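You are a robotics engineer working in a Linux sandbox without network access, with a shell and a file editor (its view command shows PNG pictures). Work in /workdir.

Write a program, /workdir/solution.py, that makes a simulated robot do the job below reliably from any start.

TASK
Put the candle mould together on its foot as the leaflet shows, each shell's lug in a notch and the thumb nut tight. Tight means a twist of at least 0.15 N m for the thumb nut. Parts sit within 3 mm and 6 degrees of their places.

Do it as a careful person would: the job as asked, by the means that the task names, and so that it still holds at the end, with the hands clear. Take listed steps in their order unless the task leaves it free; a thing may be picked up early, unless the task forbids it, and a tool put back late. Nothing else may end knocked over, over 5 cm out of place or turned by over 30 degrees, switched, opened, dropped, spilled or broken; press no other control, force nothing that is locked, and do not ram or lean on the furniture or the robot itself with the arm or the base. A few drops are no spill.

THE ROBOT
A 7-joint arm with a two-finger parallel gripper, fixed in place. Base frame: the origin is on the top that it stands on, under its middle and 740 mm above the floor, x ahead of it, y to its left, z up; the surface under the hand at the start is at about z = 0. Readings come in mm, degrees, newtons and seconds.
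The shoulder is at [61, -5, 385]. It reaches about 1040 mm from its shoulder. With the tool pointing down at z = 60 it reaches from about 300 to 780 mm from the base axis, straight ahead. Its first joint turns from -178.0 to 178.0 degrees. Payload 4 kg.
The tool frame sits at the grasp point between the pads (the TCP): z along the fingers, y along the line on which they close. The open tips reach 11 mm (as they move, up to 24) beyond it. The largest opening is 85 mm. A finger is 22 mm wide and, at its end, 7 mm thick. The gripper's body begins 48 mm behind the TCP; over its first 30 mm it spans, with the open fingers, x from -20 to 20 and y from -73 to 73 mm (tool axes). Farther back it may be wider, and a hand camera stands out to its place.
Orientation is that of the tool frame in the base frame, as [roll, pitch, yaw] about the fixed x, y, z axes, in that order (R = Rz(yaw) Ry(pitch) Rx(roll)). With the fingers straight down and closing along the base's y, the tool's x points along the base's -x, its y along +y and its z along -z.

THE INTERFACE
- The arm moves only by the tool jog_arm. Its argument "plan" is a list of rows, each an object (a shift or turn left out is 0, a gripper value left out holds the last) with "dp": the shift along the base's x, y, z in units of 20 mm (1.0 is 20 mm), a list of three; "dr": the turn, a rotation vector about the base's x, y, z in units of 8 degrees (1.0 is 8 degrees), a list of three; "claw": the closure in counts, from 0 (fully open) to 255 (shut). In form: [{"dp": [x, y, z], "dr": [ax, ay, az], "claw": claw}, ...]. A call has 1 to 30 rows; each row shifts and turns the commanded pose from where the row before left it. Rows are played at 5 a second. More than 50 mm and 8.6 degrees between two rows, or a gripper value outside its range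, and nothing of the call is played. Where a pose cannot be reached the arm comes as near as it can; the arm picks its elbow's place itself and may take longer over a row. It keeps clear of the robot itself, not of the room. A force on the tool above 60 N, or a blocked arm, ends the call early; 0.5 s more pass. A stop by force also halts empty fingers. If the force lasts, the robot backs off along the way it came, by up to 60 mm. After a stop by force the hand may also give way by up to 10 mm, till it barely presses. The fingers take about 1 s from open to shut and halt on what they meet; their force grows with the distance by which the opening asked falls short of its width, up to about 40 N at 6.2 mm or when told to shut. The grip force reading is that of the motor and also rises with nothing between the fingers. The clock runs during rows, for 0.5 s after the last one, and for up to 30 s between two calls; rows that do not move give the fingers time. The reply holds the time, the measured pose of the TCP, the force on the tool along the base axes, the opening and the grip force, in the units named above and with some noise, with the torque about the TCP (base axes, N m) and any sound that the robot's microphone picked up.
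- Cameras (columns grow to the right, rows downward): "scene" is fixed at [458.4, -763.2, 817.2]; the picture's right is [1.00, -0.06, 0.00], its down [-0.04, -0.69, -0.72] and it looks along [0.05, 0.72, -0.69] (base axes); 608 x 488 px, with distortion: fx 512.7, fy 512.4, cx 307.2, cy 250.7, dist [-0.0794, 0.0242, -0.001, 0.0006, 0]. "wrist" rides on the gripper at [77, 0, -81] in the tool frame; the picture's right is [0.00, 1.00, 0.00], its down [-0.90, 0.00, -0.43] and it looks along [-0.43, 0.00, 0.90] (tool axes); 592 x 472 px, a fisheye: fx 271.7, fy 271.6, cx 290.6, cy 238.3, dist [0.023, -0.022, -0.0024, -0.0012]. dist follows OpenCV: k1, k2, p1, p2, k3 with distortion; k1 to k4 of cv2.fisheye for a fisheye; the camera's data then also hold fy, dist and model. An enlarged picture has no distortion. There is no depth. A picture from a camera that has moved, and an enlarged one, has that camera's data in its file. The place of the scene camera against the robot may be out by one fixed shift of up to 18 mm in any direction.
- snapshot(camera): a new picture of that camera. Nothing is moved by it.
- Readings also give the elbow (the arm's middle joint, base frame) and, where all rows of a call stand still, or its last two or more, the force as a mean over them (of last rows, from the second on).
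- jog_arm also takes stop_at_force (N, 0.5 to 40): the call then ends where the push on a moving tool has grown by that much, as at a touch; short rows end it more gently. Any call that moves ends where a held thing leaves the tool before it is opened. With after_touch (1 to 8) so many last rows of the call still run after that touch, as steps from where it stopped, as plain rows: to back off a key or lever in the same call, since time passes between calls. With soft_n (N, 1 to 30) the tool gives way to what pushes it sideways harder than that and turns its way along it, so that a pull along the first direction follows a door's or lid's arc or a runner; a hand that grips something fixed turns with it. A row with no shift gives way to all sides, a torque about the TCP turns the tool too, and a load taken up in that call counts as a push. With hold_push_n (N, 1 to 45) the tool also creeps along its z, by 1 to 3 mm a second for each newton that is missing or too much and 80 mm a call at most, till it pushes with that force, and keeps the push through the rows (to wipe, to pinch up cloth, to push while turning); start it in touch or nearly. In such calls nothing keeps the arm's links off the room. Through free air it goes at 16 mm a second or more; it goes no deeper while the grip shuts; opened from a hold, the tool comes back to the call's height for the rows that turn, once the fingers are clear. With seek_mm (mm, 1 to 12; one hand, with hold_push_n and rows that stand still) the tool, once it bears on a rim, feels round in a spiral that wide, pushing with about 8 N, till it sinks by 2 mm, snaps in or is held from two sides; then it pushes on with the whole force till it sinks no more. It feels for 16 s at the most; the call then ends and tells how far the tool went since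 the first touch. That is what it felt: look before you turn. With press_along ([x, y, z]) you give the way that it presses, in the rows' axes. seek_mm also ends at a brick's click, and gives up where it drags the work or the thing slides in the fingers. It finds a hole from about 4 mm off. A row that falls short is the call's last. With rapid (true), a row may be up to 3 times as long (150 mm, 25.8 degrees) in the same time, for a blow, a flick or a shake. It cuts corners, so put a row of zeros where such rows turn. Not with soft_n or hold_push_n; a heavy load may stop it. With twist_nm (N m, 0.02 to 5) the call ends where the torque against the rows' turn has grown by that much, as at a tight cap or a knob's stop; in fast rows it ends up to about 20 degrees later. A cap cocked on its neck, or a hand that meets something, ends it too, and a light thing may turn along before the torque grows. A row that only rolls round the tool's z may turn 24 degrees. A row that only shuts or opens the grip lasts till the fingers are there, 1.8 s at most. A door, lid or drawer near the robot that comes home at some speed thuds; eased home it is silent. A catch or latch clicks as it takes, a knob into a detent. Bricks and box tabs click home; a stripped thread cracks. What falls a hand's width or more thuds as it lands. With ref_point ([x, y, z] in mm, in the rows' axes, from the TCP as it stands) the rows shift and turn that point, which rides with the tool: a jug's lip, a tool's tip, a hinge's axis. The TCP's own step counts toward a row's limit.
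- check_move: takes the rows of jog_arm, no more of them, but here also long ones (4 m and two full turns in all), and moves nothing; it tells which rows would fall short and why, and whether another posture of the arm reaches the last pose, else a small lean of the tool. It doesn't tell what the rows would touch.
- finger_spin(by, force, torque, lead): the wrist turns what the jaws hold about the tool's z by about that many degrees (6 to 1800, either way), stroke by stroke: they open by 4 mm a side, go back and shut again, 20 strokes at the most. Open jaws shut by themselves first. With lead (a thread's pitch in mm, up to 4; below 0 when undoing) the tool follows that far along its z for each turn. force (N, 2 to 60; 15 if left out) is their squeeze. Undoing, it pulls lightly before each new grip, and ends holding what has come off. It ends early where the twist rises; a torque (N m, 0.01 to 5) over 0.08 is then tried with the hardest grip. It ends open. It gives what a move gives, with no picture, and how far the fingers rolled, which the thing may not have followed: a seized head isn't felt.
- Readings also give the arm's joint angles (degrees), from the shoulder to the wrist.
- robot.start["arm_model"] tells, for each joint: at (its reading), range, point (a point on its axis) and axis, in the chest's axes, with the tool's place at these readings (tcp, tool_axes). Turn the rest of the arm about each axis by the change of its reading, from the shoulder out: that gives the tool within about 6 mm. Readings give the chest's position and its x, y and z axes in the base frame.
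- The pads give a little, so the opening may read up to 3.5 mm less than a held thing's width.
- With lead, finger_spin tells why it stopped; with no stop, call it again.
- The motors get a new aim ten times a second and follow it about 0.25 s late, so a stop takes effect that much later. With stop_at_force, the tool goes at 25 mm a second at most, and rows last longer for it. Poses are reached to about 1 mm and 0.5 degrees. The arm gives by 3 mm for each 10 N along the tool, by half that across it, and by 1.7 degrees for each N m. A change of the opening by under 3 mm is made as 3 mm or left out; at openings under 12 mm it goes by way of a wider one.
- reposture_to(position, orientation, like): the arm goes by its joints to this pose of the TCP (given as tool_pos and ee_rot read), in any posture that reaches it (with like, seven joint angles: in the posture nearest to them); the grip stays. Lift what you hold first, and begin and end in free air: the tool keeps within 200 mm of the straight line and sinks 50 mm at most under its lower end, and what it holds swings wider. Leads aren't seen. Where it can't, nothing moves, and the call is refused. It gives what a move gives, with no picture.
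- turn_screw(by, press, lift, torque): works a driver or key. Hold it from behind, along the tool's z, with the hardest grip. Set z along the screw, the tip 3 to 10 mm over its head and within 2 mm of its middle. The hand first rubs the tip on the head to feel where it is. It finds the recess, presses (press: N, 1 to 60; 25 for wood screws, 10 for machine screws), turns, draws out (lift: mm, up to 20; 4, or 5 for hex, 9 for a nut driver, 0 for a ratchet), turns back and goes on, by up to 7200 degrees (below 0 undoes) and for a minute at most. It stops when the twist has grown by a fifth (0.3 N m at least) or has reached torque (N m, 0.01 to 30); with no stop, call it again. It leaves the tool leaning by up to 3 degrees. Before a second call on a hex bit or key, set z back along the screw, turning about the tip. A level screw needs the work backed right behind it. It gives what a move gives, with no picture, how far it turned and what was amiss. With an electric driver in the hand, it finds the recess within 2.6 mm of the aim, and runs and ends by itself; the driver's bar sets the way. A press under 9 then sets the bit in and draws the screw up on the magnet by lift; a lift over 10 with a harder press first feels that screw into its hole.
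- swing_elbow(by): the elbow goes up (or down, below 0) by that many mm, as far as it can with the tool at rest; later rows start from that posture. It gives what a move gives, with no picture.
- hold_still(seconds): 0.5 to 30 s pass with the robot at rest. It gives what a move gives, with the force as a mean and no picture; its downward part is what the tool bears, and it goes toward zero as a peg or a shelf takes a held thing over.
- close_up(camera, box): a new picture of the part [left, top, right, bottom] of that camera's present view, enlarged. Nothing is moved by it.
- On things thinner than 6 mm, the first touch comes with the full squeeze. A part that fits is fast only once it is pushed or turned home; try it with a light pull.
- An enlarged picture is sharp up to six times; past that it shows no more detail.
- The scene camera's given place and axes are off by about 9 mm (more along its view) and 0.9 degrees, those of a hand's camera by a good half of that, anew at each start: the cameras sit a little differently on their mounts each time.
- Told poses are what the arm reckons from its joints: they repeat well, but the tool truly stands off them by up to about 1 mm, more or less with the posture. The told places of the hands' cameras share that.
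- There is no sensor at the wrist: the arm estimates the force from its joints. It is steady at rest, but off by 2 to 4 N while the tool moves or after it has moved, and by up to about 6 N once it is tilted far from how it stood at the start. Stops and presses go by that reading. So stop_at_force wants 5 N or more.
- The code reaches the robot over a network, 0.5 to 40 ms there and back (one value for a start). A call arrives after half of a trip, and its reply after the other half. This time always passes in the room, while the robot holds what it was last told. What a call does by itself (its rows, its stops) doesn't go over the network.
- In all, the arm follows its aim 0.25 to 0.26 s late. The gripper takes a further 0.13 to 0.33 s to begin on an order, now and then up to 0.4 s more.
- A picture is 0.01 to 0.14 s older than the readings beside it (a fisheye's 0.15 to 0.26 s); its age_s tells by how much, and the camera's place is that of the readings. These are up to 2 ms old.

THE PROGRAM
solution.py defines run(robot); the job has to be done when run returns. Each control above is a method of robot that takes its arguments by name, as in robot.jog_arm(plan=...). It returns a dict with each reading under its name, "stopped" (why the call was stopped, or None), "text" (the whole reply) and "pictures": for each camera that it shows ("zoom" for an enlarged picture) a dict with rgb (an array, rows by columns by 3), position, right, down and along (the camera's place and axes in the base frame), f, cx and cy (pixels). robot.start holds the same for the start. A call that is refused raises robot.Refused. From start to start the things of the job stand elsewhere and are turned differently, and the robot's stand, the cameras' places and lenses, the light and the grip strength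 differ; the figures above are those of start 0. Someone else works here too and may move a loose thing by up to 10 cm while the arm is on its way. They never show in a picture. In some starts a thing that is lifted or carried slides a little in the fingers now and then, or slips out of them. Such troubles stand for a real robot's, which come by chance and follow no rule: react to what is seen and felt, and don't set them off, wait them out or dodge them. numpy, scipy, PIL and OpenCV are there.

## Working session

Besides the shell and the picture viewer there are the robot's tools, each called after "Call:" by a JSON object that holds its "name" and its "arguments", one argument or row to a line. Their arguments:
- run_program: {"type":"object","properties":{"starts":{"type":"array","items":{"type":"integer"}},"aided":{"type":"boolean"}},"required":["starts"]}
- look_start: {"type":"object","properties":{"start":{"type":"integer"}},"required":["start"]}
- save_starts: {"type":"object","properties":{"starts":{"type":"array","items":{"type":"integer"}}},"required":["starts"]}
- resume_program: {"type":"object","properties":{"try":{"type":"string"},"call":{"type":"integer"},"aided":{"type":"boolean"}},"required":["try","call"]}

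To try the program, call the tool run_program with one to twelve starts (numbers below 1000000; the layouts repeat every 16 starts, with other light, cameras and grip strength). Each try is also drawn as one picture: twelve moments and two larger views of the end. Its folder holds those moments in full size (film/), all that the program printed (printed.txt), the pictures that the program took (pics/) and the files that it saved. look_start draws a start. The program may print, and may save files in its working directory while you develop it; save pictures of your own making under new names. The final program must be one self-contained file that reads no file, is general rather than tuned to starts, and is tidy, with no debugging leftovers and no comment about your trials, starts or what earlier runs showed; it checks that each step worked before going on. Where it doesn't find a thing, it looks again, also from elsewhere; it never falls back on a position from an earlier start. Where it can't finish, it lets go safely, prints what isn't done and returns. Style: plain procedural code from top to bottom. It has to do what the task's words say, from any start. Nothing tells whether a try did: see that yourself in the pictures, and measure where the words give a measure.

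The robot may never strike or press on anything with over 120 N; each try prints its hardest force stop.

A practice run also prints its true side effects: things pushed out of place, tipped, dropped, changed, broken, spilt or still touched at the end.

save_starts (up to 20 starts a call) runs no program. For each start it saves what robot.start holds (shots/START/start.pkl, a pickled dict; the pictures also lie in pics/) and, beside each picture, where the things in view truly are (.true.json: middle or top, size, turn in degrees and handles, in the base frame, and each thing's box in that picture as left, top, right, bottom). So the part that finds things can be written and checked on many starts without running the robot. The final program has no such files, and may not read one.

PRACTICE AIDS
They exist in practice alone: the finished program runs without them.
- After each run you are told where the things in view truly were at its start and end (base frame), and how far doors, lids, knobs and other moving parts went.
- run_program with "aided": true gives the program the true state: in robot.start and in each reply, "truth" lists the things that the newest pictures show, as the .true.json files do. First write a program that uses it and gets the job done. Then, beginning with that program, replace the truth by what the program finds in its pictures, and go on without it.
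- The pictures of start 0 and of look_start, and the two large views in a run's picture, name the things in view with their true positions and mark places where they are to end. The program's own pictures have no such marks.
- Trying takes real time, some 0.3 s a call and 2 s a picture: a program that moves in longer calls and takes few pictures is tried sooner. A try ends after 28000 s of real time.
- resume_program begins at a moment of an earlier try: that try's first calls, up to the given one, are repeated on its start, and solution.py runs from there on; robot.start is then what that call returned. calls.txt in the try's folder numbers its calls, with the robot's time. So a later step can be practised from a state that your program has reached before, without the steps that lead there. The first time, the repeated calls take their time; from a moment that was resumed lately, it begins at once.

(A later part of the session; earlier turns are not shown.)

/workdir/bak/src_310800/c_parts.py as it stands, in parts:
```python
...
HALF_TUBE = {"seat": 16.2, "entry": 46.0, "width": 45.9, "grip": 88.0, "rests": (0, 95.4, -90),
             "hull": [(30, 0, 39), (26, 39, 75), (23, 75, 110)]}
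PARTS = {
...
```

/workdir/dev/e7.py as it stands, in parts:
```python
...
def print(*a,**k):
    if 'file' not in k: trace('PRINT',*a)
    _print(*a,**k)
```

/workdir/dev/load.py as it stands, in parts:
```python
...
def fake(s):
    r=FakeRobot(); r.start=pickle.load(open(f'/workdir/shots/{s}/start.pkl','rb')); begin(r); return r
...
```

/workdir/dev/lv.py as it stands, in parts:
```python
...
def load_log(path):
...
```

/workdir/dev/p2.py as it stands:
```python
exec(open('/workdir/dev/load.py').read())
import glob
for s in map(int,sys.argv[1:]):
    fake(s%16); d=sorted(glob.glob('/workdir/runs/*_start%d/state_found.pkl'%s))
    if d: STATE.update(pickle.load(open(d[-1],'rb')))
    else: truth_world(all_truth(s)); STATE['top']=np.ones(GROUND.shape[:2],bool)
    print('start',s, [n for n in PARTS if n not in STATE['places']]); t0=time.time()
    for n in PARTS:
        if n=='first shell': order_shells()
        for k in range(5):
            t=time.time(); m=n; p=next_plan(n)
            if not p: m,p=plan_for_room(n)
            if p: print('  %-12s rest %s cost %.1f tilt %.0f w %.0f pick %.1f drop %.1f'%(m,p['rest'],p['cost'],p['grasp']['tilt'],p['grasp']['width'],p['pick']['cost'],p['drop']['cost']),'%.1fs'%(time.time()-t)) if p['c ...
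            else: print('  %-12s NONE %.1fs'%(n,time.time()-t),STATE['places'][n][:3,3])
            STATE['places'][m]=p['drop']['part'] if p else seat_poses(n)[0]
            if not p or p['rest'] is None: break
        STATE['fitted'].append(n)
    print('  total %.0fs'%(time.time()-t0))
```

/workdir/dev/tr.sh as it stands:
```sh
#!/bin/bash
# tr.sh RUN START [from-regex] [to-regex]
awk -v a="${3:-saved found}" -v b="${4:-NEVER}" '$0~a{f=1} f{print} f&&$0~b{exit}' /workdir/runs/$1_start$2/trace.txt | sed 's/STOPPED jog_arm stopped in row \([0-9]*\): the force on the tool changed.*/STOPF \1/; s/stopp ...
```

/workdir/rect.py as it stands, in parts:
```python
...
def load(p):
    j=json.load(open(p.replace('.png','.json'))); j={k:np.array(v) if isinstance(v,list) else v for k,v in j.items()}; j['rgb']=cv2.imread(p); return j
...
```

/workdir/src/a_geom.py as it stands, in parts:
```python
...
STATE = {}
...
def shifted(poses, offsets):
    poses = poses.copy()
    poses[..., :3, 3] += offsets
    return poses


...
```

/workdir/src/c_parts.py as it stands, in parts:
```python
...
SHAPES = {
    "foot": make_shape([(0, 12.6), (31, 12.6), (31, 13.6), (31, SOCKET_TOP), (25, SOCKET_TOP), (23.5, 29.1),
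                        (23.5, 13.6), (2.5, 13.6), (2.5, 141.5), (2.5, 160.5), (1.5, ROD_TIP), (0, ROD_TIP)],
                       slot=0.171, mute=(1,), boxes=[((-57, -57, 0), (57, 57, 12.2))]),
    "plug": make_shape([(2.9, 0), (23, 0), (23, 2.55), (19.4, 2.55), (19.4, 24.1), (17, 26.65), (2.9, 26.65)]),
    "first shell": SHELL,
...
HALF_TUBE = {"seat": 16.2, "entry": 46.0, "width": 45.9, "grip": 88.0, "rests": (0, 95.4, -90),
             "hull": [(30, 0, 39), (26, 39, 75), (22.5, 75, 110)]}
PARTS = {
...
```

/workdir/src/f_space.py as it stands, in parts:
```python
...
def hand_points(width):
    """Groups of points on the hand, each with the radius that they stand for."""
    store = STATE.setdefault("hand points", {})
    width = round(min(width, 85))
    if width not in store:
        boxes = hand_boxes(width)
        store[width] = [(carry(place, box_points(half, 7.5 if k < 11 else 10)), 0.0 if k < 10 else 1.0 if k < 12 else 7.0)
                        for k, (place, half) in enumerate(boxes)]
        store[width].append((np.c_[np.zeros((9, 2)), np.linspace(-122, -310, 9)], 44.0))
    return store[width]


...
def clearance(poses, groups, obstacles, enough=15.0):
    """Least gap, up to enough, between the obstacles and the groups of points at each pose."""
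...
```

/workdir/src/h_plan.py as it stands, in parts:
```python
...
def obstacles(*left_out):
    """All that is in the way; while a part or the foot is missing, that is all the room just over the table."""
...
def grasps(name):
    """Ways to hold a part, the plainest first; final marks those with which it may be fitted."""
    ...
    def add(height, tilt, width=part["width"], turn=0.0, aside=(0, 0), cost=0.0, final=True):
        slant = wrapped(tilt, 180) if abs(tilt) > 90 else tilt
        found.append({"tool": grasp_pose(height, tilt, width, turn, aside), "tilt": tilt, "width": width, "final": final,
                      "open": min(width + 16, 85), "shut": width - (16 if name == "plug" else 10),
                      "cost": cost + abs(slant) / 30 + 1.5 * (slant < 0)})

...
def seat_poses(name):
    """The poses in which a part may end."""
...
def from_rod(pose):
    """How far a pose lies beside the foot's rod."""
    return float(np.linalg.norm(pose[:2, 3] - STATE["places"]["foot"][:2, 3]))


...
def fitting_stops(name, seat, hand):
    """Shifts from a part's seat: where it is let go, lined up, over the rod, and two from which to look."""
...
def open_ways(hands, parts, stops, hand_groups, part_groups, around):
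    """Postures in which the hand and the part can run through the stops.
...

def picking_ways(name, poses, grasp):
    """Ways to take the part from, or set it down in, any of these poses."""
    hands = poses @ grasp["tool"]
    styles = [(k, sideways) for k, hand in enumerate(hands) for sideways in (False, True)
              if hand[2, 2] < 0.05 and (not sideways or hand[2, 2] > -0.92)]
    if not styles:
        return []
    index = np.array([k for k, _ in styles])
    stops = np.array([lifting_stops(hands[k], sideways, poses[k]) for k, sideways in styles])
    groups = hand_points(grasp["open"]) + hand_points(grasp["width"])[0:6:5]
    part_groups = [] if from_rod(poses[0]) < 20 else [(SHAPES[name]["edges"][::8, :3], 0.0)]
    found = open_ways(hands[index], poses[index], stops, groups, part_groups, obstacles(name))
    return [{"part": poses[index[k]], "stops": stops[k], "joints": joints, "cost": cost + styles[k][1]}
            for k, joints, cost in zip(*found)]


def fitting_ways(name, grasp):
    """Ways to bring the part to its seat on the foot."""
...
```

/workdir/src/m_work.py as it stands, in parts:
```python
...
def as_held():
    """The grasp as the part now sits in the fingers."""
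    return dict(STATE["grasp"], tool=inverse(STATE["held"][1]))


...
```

Call:
{"name": "resume_program", "arguments": {
  "try": "013_start10",
  "call": 206
}}

```text
start 10: the program ran to its end; ended at 695 s after 184 calls; force stops 0; side effects: none; picture: runs/020_start10/film.png
truly, at the start (base frame, mm): mould foot middle [324.0, -77.0, 81.0], turned -167.0 degrees; seal plug middle [580.0, 132.0, 19.0], turned -69.0 degrees; mould shell middle [554.0, -17.0, 55.0], turned -40.0 degrees; mould shell middle [502.0, 28.0, 55.0], turned -20.0 degrees; wide blue band middle [21.0, -388.0, 7.0], turned 143.0 degrees; narrow yellow band middle [187.0, -272.0, 12.0], turned -135.0 degrees; pouring collar middle [105.0, -449.0, 11.0], turned 20.0 degrees; wick bar middle [-25.0, -337.0, 5.0], turned 46.0 degrees; thumb nut middle [512.0, 182.0, 13.0], turned -2.0 degrees; candle mould leaflet middle [442.0, -304.0, 133.0], turned -126.0 degrees; mould parts tray middle [117.0, -272.0, 5.0], turned -135.0 degrees
truly, at the end (base frame, mm): mould foot middle [379.0, -62.0, 81.0], turned -170.0 degrees; seal plug middle [379.0, -62.0, 28.0], turned -134.0 degrees; mould shell middle [365.0, -65.0, 72.0], turned -170.0 degrees; mould shell middle [394.0, -60.0, 72.0], turned 10.0 degrees; wide blue band middle [379.0, -62.0, 63.0], turned 4.0 degrees; narrow yellow band middle [187.0, -272.0, 12.0], turned -135.0 degrees; pouring collar middle [105.0, -449.0, 11.0], turned 20.0 degrees; wick bar middle [-25.0, -337.0, 5.0], turned 46.0 degrees; thumb nut middle [511.0, 182.0, 13.0], turned -2.0 degrees; candle mould leaflet middle [442.0, -304.0, 133.0], turned -126.0 degrees; shell tray middle [556.0, 149.0, 7.0], turned -136.0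 degrees; pink daisy t-shirt middle [713.0, 295.0, 32.0], its own corners (two of the hem, then the upper outer ends) [[661.0, 236.0, 1.0], [705.0, 293.0, 1.0], [818.0, 260.0, 1.0], [620.0, 311.0, 1.0]], the middle of its top edge [788.0, 339.0, 5.0], 21% lying open
The foot is not where it was seen.
```

```bash
cd /workdir; W=200 dev/tr.sh 020 10 "." | grep -v -E "in hand|  feel \[-?[01]\.[0-9]* -?[01]\.[0-9]* -?[01]\.[0-9]*\] \[[^]]*\]$"
```

```text
[371 c207] SLIDE FOOT [-85.0 15.0 0.0] [-68.07 57.85 0.0 112.27 141.49 -65.55 -7.25]
[391 c215] foot [0.61] [-0.53 0.31 0.52] 13.16 tip [323.35 -77.87 163.8]
[398 c218] socket 62.8
[403 c219]   feel [4.12 -2.44 1.85] [13.1 -3.8 4.2]
[408 c223] foot [0.38 0.57] [1.29 5.05 -0.03] 13.13 tip [243.71 -60.41 163.77]
[408 c223] foot now [243.65 -59.73 1.78]
[408 c223] handy False
[408 c223] SLIDE FOOT [140.0 0.0 0.0] [21.55 65.41 -35.0 122.24 50.92 79.16 154.58]
[430 c233] foot [0.5] [0.04 -0.22 -0.77] 13.15 tip [243.68 -59.95 163.01]
[437 c236] socket 62.4
[444 c237]   feel [-4.98 -0.98 1.49] [-9.3 -1.7 4.5]
[449 c241] foot [0.46] [-0.51 -1.1 -1.44] 10.86 tip [378.44 -62.63 161.57]
[449 c241] plan second shell None 7.4 0 45.9 [-1.03 39.28 0.0 97.44 -0.01 43.31 140.64] [-21.67 9.83 0.0 119.5 -0.22 50.84 32.66]
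[461 c248] part second shell [0.84] 0.84 [-0.38 -0.1 0.71] [541.15 -7.33 0.78] -40.19
[462 c250] part second shell [0.83] 0.84 [0.05 0.04 0.11] [541.2 -7.3 0.89] -40.15
[468 c253] gripped 46.0 26.8 [2.9 -0.9 1.6]
[480 c262] foot [0.62] [0.65 0.58 2.0] 9.81 tip [378.73 -61.63 163.57]
[497 c273] STOPF 6
[500 c275] STOPF 4
[500 c275]   feel [0.26 -0.51 11.1] [2.3 -1.9 2.2] SF
[512 c282] CHECK second shell 0.6 [0.49 0.98 -0.57] lean 0.28 yaw -0.12
[512 c282] True
[512 c282] foot now [378.85 -61.44 1.57]
[512 c282] plan blue band None 10.71 30 60.4 [-67.18 40.82 0.0 122.01 -122.98 -36.18 29.73] [17.87 13.03 0.0 138.63 -125.27 -37.27 50.76]
[530 c290] part blue band [0.89] 0.89 [-0.09 0.26 1.72] [19.78 -387.85 0.79] 14.97
[532 c292] part blue band [0.82] 0.9 [-0.14 -0.1 -0.36] [19.64 -387.95 0.43] 14.97
[538 c295] gripped 60.0 25.6 [4.8 0.5 0.1]
[548 c303] foot [0.05 0.08] [-1.03 -5.09 0.56] 4.63 tip [438.57 -129.85 164.13]
[548 c304] STOPPED reposture_to it found no way there; nothing moved
[552 c306] STOPPED reposture_to it found no way there; nothing moved
[567 c314] foot [[[380.0 -60.0] 9.0 0.55] [[548.0 64.0] 42.0 0.13] [[472.0 148.0] 45.0 0.13]]
[577 c320] foot [0.53] [-1.78 -1.66 -1.23] 9.82 tip [378.31 -61.72 162.34]
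[577 c320] foot [0.51] [-1.76 -1.65 -1.17] 99.82 tip [378.31 -61.71 162.39]
[614 c341] blue band spots [[[220.0 -564.0] 0.28999999165534973] [[300.0 -164.0] 0.009999999776482582] [[564.0 -344.0] 0.009999999776482582] [[64.0 -140.0] 0.009999999776482582]]
[627 c347] inspect blue band [220.0 -564.0] 0 1 0.75 [220.36 -559.62 -0.47] 0.0 loose 0.75 0.14
[627 c347] plan blue band None 4.55 30 60.4 [-92.23 59.53 0.0 68.8 148.24 -65.1 -55.7] [-42.33 33.82 0.0 99.97 154.47 -67.61 -38.53]
[634 c352] part blue band [0.85] 0.85 [-0.43 -0.21 1.0] [219.93 -559.82 0.53] -165.0
[636 c354] part blue band [0.67] 0.83 [0.19 -0.06 -0.36] [220.12 -559.88 0.17] -165.0
[642 c357] gripped 59.5 28.2 [2.6 0.9 5.4]
[655 c367] foot [0.67] [-0.38 0.79 1.5] 9.74 tip [378.08 -61.27 163.83]
[692 c388] CHECK blue band 0.84 [0.93 0.9 -0.57] lean 0.15 yaw 0.0
[692 c388] True [377.84 -60.87 1.83] 9.74
```

```bash
cd /workdir && W=200 dev/tr.sh 020 10 "plan blue band None 10" "blue band spots"; grep -c "found no way" runs/013_start*/trace.txt; grep -h -B2 -A1 "refused" runs/013_start{0,3,5}/trace.txt | cut -c1-250 | head -20
```

```text
[512 c282] plan blue band None 10.71 30 60.4 [-67.18 40.82 0.0 122.01 -122.98 -36.18 29.73] [17.87 13.03 0.0 138.63 -125.27 -37.27 50.76]
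[530 c290] part blue band [0.89] 0.89 [-0.09 0.26 1.72] [19.78 -387.85 0.79] 14.97
[532 c292] part blue band [0.82] 0.9 [-0.14 -0.1 -0.36] [19.64 -387.95 0.43] 14.97
[536 c294]   feel [-0.36 0.22 0.2] [4.8 0.6 -0.1]
[538 c295] gripped 60.0 25.6 [4.8 0.5 0.1]
[541 c298] in hand blue band 0.89 [0.28 0.25 0.22] [0.02 0.43 0.1] w 60.0 25.9
[548 c303] foot [0.05 0.08] [-1.03 -5.09 0.56] 4.63 tip [438.57 -129.85 164.13]
[548 c304] STOPPED reposture_to it found no way there; nothing moved
[552 c306] STOPPED reposture_to it found no way there; nothing moved
[567 c314] foot [[[380.0 -60.0] 9.0 0.55] [[548.0 64.0] 42.0 0.13] [[472.0 148.0] 45.0 0.13]]
[577 c320] foot [0.53] [-1.78 -1.66 -1.23] 9.82 tip [378.31 -61.72 162.34]
[577 c320] foot [0.51] [-1.76 -1.65 -1.17] 99.82 tip [378.31 -61.71 162.39]
[577 c321] in hand blue band 0.82 [0.08 -0.02 -0.01] [-0.01 0.16 -0.03] w 60.0 25.7
[587 c327] in hand blue band 0.91 [0.0 0.01 -0.02] [0.01 -0.03 0.03] w 60.0 25.8
[593 c329]   feel [0.09 -0.61 -0.14] [4.0 -0.1 4.7]
[614 c341] blue band spots [[[220.0 -564.0] 0.28999999165534973] [[300.0 -164.0] 0.009999999776482582] [[564.0 -344.0] 0.009999999776482582] [[64.0 -140.0] 0.009999999776482582]]
runs/013_start0/trace.txt:0
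runs/013_start10/trace.txt:0
runs/013_start11/trace.txt:1
runs/013_start12/trace.txt:0
runs/013_start15/trace.txt:0
runs/013_start2/trace.txt:0
runs/013_start3/trace.txt:0
runs/013_start4/trace.txt:0
runs/013_start5/trace.txt:2
runs/013_start6/trace.txt:0
runs/013_start7/trace.txt:0
runs/013_start8/trace.txt:2
[1759 c1104 cpu150] gripped 44.4 40.4 [0.1, 0.2, 1.1]
[1762 c1107 cpu151] in hand second shell 0.7 [0.3, 0.52, 0.21] [0.2, -0.07, 0.1] w 44.4 39.7
[1764 c1108 cpu151] refused it found no way there; nothing moved [14.0, 32.0, -1.0, 92.0, -11.0, 48.0, 53.0] [14.0, 32.0, -0.0, 92.0, -11.0, 48.0, 53.0] [-3.0, 22.0, -18.0, 107.0, -89.0, -6.0, 36.0]
[1766 c1109 cpu151] refused it found no way there; nothing moved [5.0, 27.0, -10.0, 99.0, -49.0, 21.0, 44.0] [5.0, 27.0, -9.0, 100.0, -50.0, 21.0, 45.0] [-3.0, 22.0, -18.0, 107.0, -89.0, -6.0, 36.0]
[1778 c1116 cpu151] foot [0.62] [-0.45, -0.49, -2.03] 40.43 tip [291.21, -67.45, 162.75]
```

```bash
cd /workdir && cat > dev/t2.py <<'EOF'
exec(open('/workdir/dev/load.py').read())
fake(10); STATE.update(pickle.load(open('/workdir/runs/013_start10/state_first_shell.pkl','rb')))
STATE['fitted'].append('second shell')
L=load_log('/workdir/runs/020_start10')
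for t in (541,577):
    e=[e for e in L if abs(e['t']-t)<1][-1]
    STATE['places'],STATE['held']=e['places'],e['held']
    g=[g for g in grasps('blue band') if g['tilt']==30][0]; STATE['grasp']=g
    print(len(fitting_ways('blue band',g)),len(fitting_ways('blue band',as_held())))
    print(as_held()['tool'].round(2),g['tool'].round(2))
    seats=seat_poses('blue band'); 
    for gg in (g,as_held()):
        hands=seats@gg['tool']
        for b in obstacles('blue band'):
            c=clearance(hands,hand_points(gg['open'])+hand_points(gg['width'])[0:6:5],[b],10.)
            if c.max()<3: print(b['name'],b.get('radius'),c.round(1)[:8])
EOF
python3 dev/t2.py
```

```text
7 0
[[-0.87  0.   -0.5   4.89]
 [ 0.    1.    0.    0.31]
 [ 0.5  -0.   -0.87 24.97]
 [ 0.    0.    0.    1.  ]] [[-0.87  0.   -0.5   5.18]
 [ 0.    1.    0.    0.  ]
 [ 0.5   0.   -0.87 24.77]
 [ 0.    0.    0.    1.  ]]
120 0
[[-0.87  0.   -0.49  5.11]
 [ 0.    1.    0.    0.04]
 [ 0.49  0.   -0.87 25.06]
 [ 0.    0.    0.    1.  ]] [[-0.87  0.   -0.5   5.18]
 [ 0.    1.    0.    0.  ]
 [ 0.5   0.   -0.87 24.77]
 [ 0.    0.    0.    1.  ]]
```

```bash
cd /workdir && cat >> dev/t2.py <<'EOF'
gg=as_held(); hands=seats@gg['tool']; print(np.linalg.det(gg['tool'][:3,:3]))
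for G in (g,gg):
  hands=seats@G['tool']
  stops=np.array([fitting_stops('blue band',s,h) for s,h in zip(seats,hands)]); print(stops[0].round(1))
  groups=hand_points(G['open'])+hand_points(G['width'])[0:6:5]
  for b in obstacles('blue band'):
    c=np.min([clearance(shifted(hands,stops[:,l]+sh*(stops[:,l+1]-stops[:,l])),groups,[b],10.) for l in range(4) for sh in np.linspace(0,1,9)],0)
    if c.min()<1: print(b['name'],b.get('radius'),c.round(2)[:12])
EOF
python3 dev/t2.py | tail -22
```

```text
 [ 0.49  0.   -0.87 25.06]
 [ 0.    0.    0.    1.  ]] [[-0.87  0.   -0.5   5.18]
 [ 0.    1.    0.    0.  ]
 [ 0.5   0.   -0.87 24.77]
 [ 0.    0.    0.    1.  ]]
0.9999999999999999
[[  0.    0.    0. ]
 [  0.    0.   78.9]
 [  0.    0.  114.9]
 [ 91.6 -29.9 168.5]
 [ 76.3  58.8 168.5]]
stand 56 [10.   10.   10.   10.   10.   10.   10.   10.   10.   10.   -2.68 -0.91]
first shell 22.5 [0.15 0.15 0.15 0.15 0.15 0.15 0.15 0.27 0.29 1.66 4.04 6.41]
second shell 22.5 [7.18 6.41 4.04 1.66 0.29 0.27 0.15 0.15 0.15 0.15 0.15 0.15]
[[  0.    0.    0. ]
 [  0.    0.   78.9]
 [  0.    0.  114.9]
 [ 91.  -30.2 168.9]
 [ 75.8  58.5 169. ]]
stand 56 [10.   10.   10.   10.   10.   10.   10.   10.   10.   10.    0.48  2.31]
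first shell 22.5 [-0.3  -0.3  -0.3  -0.3  -0.3  -0.3  -0.3   0.66  0.66  1.61  4.16  6.24]
second shell 22.5 [ 7.14  6.29  4.19  1.65  0.67  0.67 -0.29 -0.3  -0.3  -0.3  -0.3  -0.3 ]
```

```bash
cd /workdir && python3 - <<'EOF'
def sub(path, old, new, count=1):
    s=open(path).read()
    assert old in s, (path, old)
    open(path,'w').write(s.replace(old,new,count))
sub('src/c_parts.py','(22.5, 75, 110)','(23, 75, 110)')
sub('src/h_plan.py','''def picking_ways(name, poses, grasp):''','''def grasp_points(name, grasp, on_foot):
    """Points of the open hand and the shut pads; on the foot, the pads on a shell may brush the other one."""
    pads = [] if on_foot and "shell" in name else hand_points(grasp["width"])[0:6:5]
    return [(points, radius - grasp["slack"]) for points, radius in hand_points(grasp["open"]) + pads]


def picking_ways(name, poses, grasp):''')
sub('src/h_plan.py','''    groups = hand_points(grasp["open"]) + hand_points(grasp["width"])[0:6:5]
    part_groups = [] if from_rod(poses[0]) < 20 else [(SHAPES[name]["edges"][::8, :3], 0.0)]
    found = open_ways(hands[index], poses[index], stops, groups, part_groups, obstacles(name))
''','''    on_foot = from_rod(poses[0]) < 20
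    part_groups = [] if on_foot else [(SHAPES[name]["edges"][::8, :3], 0.0)]
    found = open_ways(hands[index], poses[index], stops, grasp_points(name, grasp, on_foot), part_groups, obstacles(name))
''')
sub('src/h_plan.py','''    groups = hand_points(grasp["open"]) + hand_points(grasp["width"])[0:6:5]
    found = open_ways(hands, seats, stops, groups, [], obstacles(name))
''','''    found = open_ways(hands, seats, stops, grasp_points(name, grasp, True), [], obstacles(name))
''')
sub('src/h_plan.py','''                      "cost": cost + abs(slant)''','''                      "slack": 0.0, "cost": cost + abs(slant)''')
sub('src/m_work.py','''    """The grasp as the part now sits in the fingers."""
    return dict(STATE["grasp"], tool=inverse(STATE["held"][1]))''','''    """The grasp as the part now sits in the fingers, with some slack for the errors of measuring that."""
    return dict(STATE["grasp"], tool=inverse(STATE["held"][1]), slack=1.2)''')
sub('src/f_space.py','0.0 if k < 10 else 1.0 if k < 12 else 7.0)','0.0 if k in (0, 5) else 0.6 if k < 10 else 1.5 if k < 12 else 7.0)')
EOF
sed -i 's/    for n in PARTS:/    for n in PARTS:\n        if not foot_is_handy(n): print("  NOT HANDY",n,plan_for_foot(n) is not None)/' dev/p2.py
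(python3 dev/p2.py 0 1 2 3 4 5 6 7 > /tmp/a.txt 2>&1 &  python3 dev/p2.py 8 9 10 11 12 13 14 15 > /tmp/b.txt 2>&1; wait); cat /tmp/a.txt /tmp/b.txt
```

```text
start 0 []
  plug         rest None cost 8.5 tilt 45 w 39 pick 1.2 drop 2.2 1.3s
  total 12s
start 1 []
  blue band    rest None cost 8.1 tilt 45 w 60 pick 0.4 drop 2.0 1.3s
  wick bar     rest None cost 8.0 tilt -15 w 18 pick 0.0 drop 2.0 1.5s
  total 18s
start 2 []
  plug         rest None cost 8.3 tilt 45 w 39 pick 0.2 drop 2.2 1.6s
  blue band    rest None cost 8.1 tilt 45 w 60 pick 0.0 drop 1.9 1.4s
  wick bar     rest None cost 8.0 tilt 15 w 18 pick 1.2 drop 2.0 1.2s
  total 12s
start 3 []
  blue band    rest None cost 7.6 tilt 45 w 60 pick 0.0 drop 1.9 1.5s
  wick bar     rest None cost 9.0 tilt 64 w 18 pick 0.0 drop 3.2 2.3s
  thumb nut    rest 0 cost 5.1 tilt 30 w 27 pick 2.3 drop 0.0 2.1s
  total 20s
start 4 []
  blue band    rest None cost 8.4 tilt 45 w 60 pick 1.2 drop 3.1 1.6s
  total 12s
start 5 []
  blue band    rest None cost 7.6 tilt 45 w 60 pick 1.3 drop 3.1 1.5s
  yellow band  rest None cost 10.4 tilt 58 w 56 pick 2.9 drop 1.7 1.2s
  wick bar     rest None cost 8.5 tilt -35 w 18 pick 0.0 drop 2.0 1.9s
  thumb nut    rest None cost 15.7 tilt 0 w 27 pick 5.9 drop 6.7 0.2s
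  total 20s
start 6 []
  plug         rest None cost 7.9 tilt 45 w 39 pick 1.2 drop 3.4 1.7s
  blue band    rest None cost 7.9 tilt 58 w 60 pick 0.0 drop 1.9 1.3s
  wick bar     rest None cost 8.3 tilt 45 w 18 pick 0.7 drop 2.4 1.7s
  thumb nut    rest 0 cost 5.7 tilt 30 w 27 pick 2.0 drop 0.0 2.9s
  thumb nut    rest None cost 8.1 tilt 0 w 27 pick 2.1 drop 3.7 0.3s
  total 24s
start 7 []
  plug         rest None cost 10.4 tilt 45 w 39 pick 1.7 drop 3.3 1.5s
  second shell rest None cost 8.5 tilt -35 w 46 pick 2.2 drop 0.6 1.5s
  blue band    rest None cost 8.9 tilt 45 w 60 pick 1.2 drop 3.1 1.3s
  yellow band  rest None cost 14.8 tilt 58 w 56 pick 6.7 drop 1.7 0.6s
  wick bar     rest None cost 11.2 tilt 45 w 72 pick 3.6 drop 2.0 0.9s
  thumb nut    rest None cost 10.2 tilt 0 w 27 pick 4.8 drop 3.8 0.1s
  total 16s
start 8 []
  second shell rest 0 cost 4.9 tilt 25 w 39 pick 0.0 drop 0.0 1.4s
  thumb nut    rest 0 cost 3.1 tilt 15 w 27 pick 0.1 drop 0.0 0.4s
  total 16s
start 9 []
  thumb nut    rest 0 cost 4.9 tilt 30 w 27 pick 0.7 drop 0.0 1.1s
  total 14s
start 10 []
  plug         rest None cost 8.1 tilt 45 w 39 pick 0.6 drop 2.2 1.4s
  total 17s
start 11 []
  second shell rest 95.4 cost 6.1 tilt -125 w 46 pick 1.2 drop 0.0 2.3s
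  second shell rest 0 cost 11.3 tilt 90 w 46 pick 3.8 drop 0.0 2.0s
  wick bar     rest None cost 12.7 tilt -35 w 72 pick 3.9 drop 0.8 0.8s
  thumb nut    rest None cost 8.0 tilt 0 w 27 pick 0.3 drop 6.0 0.2s
  total 22s
start 12 []
  plug         rest None cost 7.6 tilt 45 w 39 pick 0.0 drop 2.2 1.4s
  blue band    rest None cost 11.1 tilt 45 w 60 pick 3.4 drop 1.9 1.7s
  wick bar     rest None cost 10.6 tilt -35 w 72 pick 2.1 drop 0.8 1.3s
  total 19s
start 13 []
  blue band    rest None cost 7.6 tilt 45 w 60 pick 0.0 drop 1.9 1.4s
  wick bar     rest None cost 8.8 tilt -35 w 18 pick 0.0 drop 2.0 2.1s
  total 23s
start 14 []
  second shell rest None cost 9.0 tilt 0 w 46 pick 0.0 drop 5.3 1.5s
  blue band    rest None cost 8.5 tilt 45 w 60 pick 0.9 drop 1.9 1.6s
  wick bar     rest None cost 8.7 tilt -15 w 18 pick 1.7 drop 2.0 1.5s
  total 21s
start 15 []
  second shell rest 0 cost 4.9 tilt -25 w 46 pick 0.0 drop 0.0 5.1s
  plug         rest None cost 8.2 tilt 45 w 39 pick 2.2 drop 3.1 0.8s
  total 16s
```

```bash
cd /workdir; ls; wc -l src/*.py; cat build.sh; ls dev; ls runs | tail -30
```

```text
__pycache__
bak
build.sh
dev
lst.py
mont.py
pics
rect.py
runs
shots
solution.py
src
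start0
    77 src/a_geom.py
   130 src/b_shapes.py
    57 src/c_parts.py
   156 src/d_fit.py
    87 src/e_arm.py
   123 src/f_space.py
   250 src/g_motion.py
   327 src/h_plan.py
   102 src/i_see.py
   189 src/j_map.py
   155 src/k_find.py
   512 src/m_work.py
  2165 total
#!/bin/bash
# ./build.sh [dev/eN.py]
cd /workdir
if [ -n "$1" ]; then cat src/[a-z]_*.py dev/hooks.py "$@" > solution.py; else cat src/[a-z]_*.py > solution.py; fi
python3 -m py_compile solution.py && wc -l solution.py
a1.py
a2.py
a3.py
a4.py
a5.py
base.py
c1.py
c2.py
e1.py
e10.py
e11.py
e12.py
e13.py
e2.py
e3.py
e4.py
e5.py
e6.py
e7.py
e8.py
e9.py
f1.py
f2.py
f3.py
f4.py
hooks.py
load.py
lv.py
m1.py
m2.py
m3.py
m4.py
m5.py
m6.py
m7.py
mount3_cam.pkl
mount9_cam.pkl
mount9_tool.pkl
nospin.py
p1.py
p2.py
p3.py
p4.py
p5.py
p6.py
r1.py
resume.py
s1.py
t1.py
t2.py
tr.sh
v1.py
vis.py
012_start16
012_start17
012_start19
012_start20
012_start8
012_start9
013_start0
013_start10
013_start11
013_start12
013_start15
013_start2
013_start3
013_start4
013_start5
013_start6
013_start7
013_start8
014_start10
014_start12
014_start2
014_start3
014_start4
014_start6
015_start10
016_start10
017_start10
018_start10
019_start10
020_start10
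```

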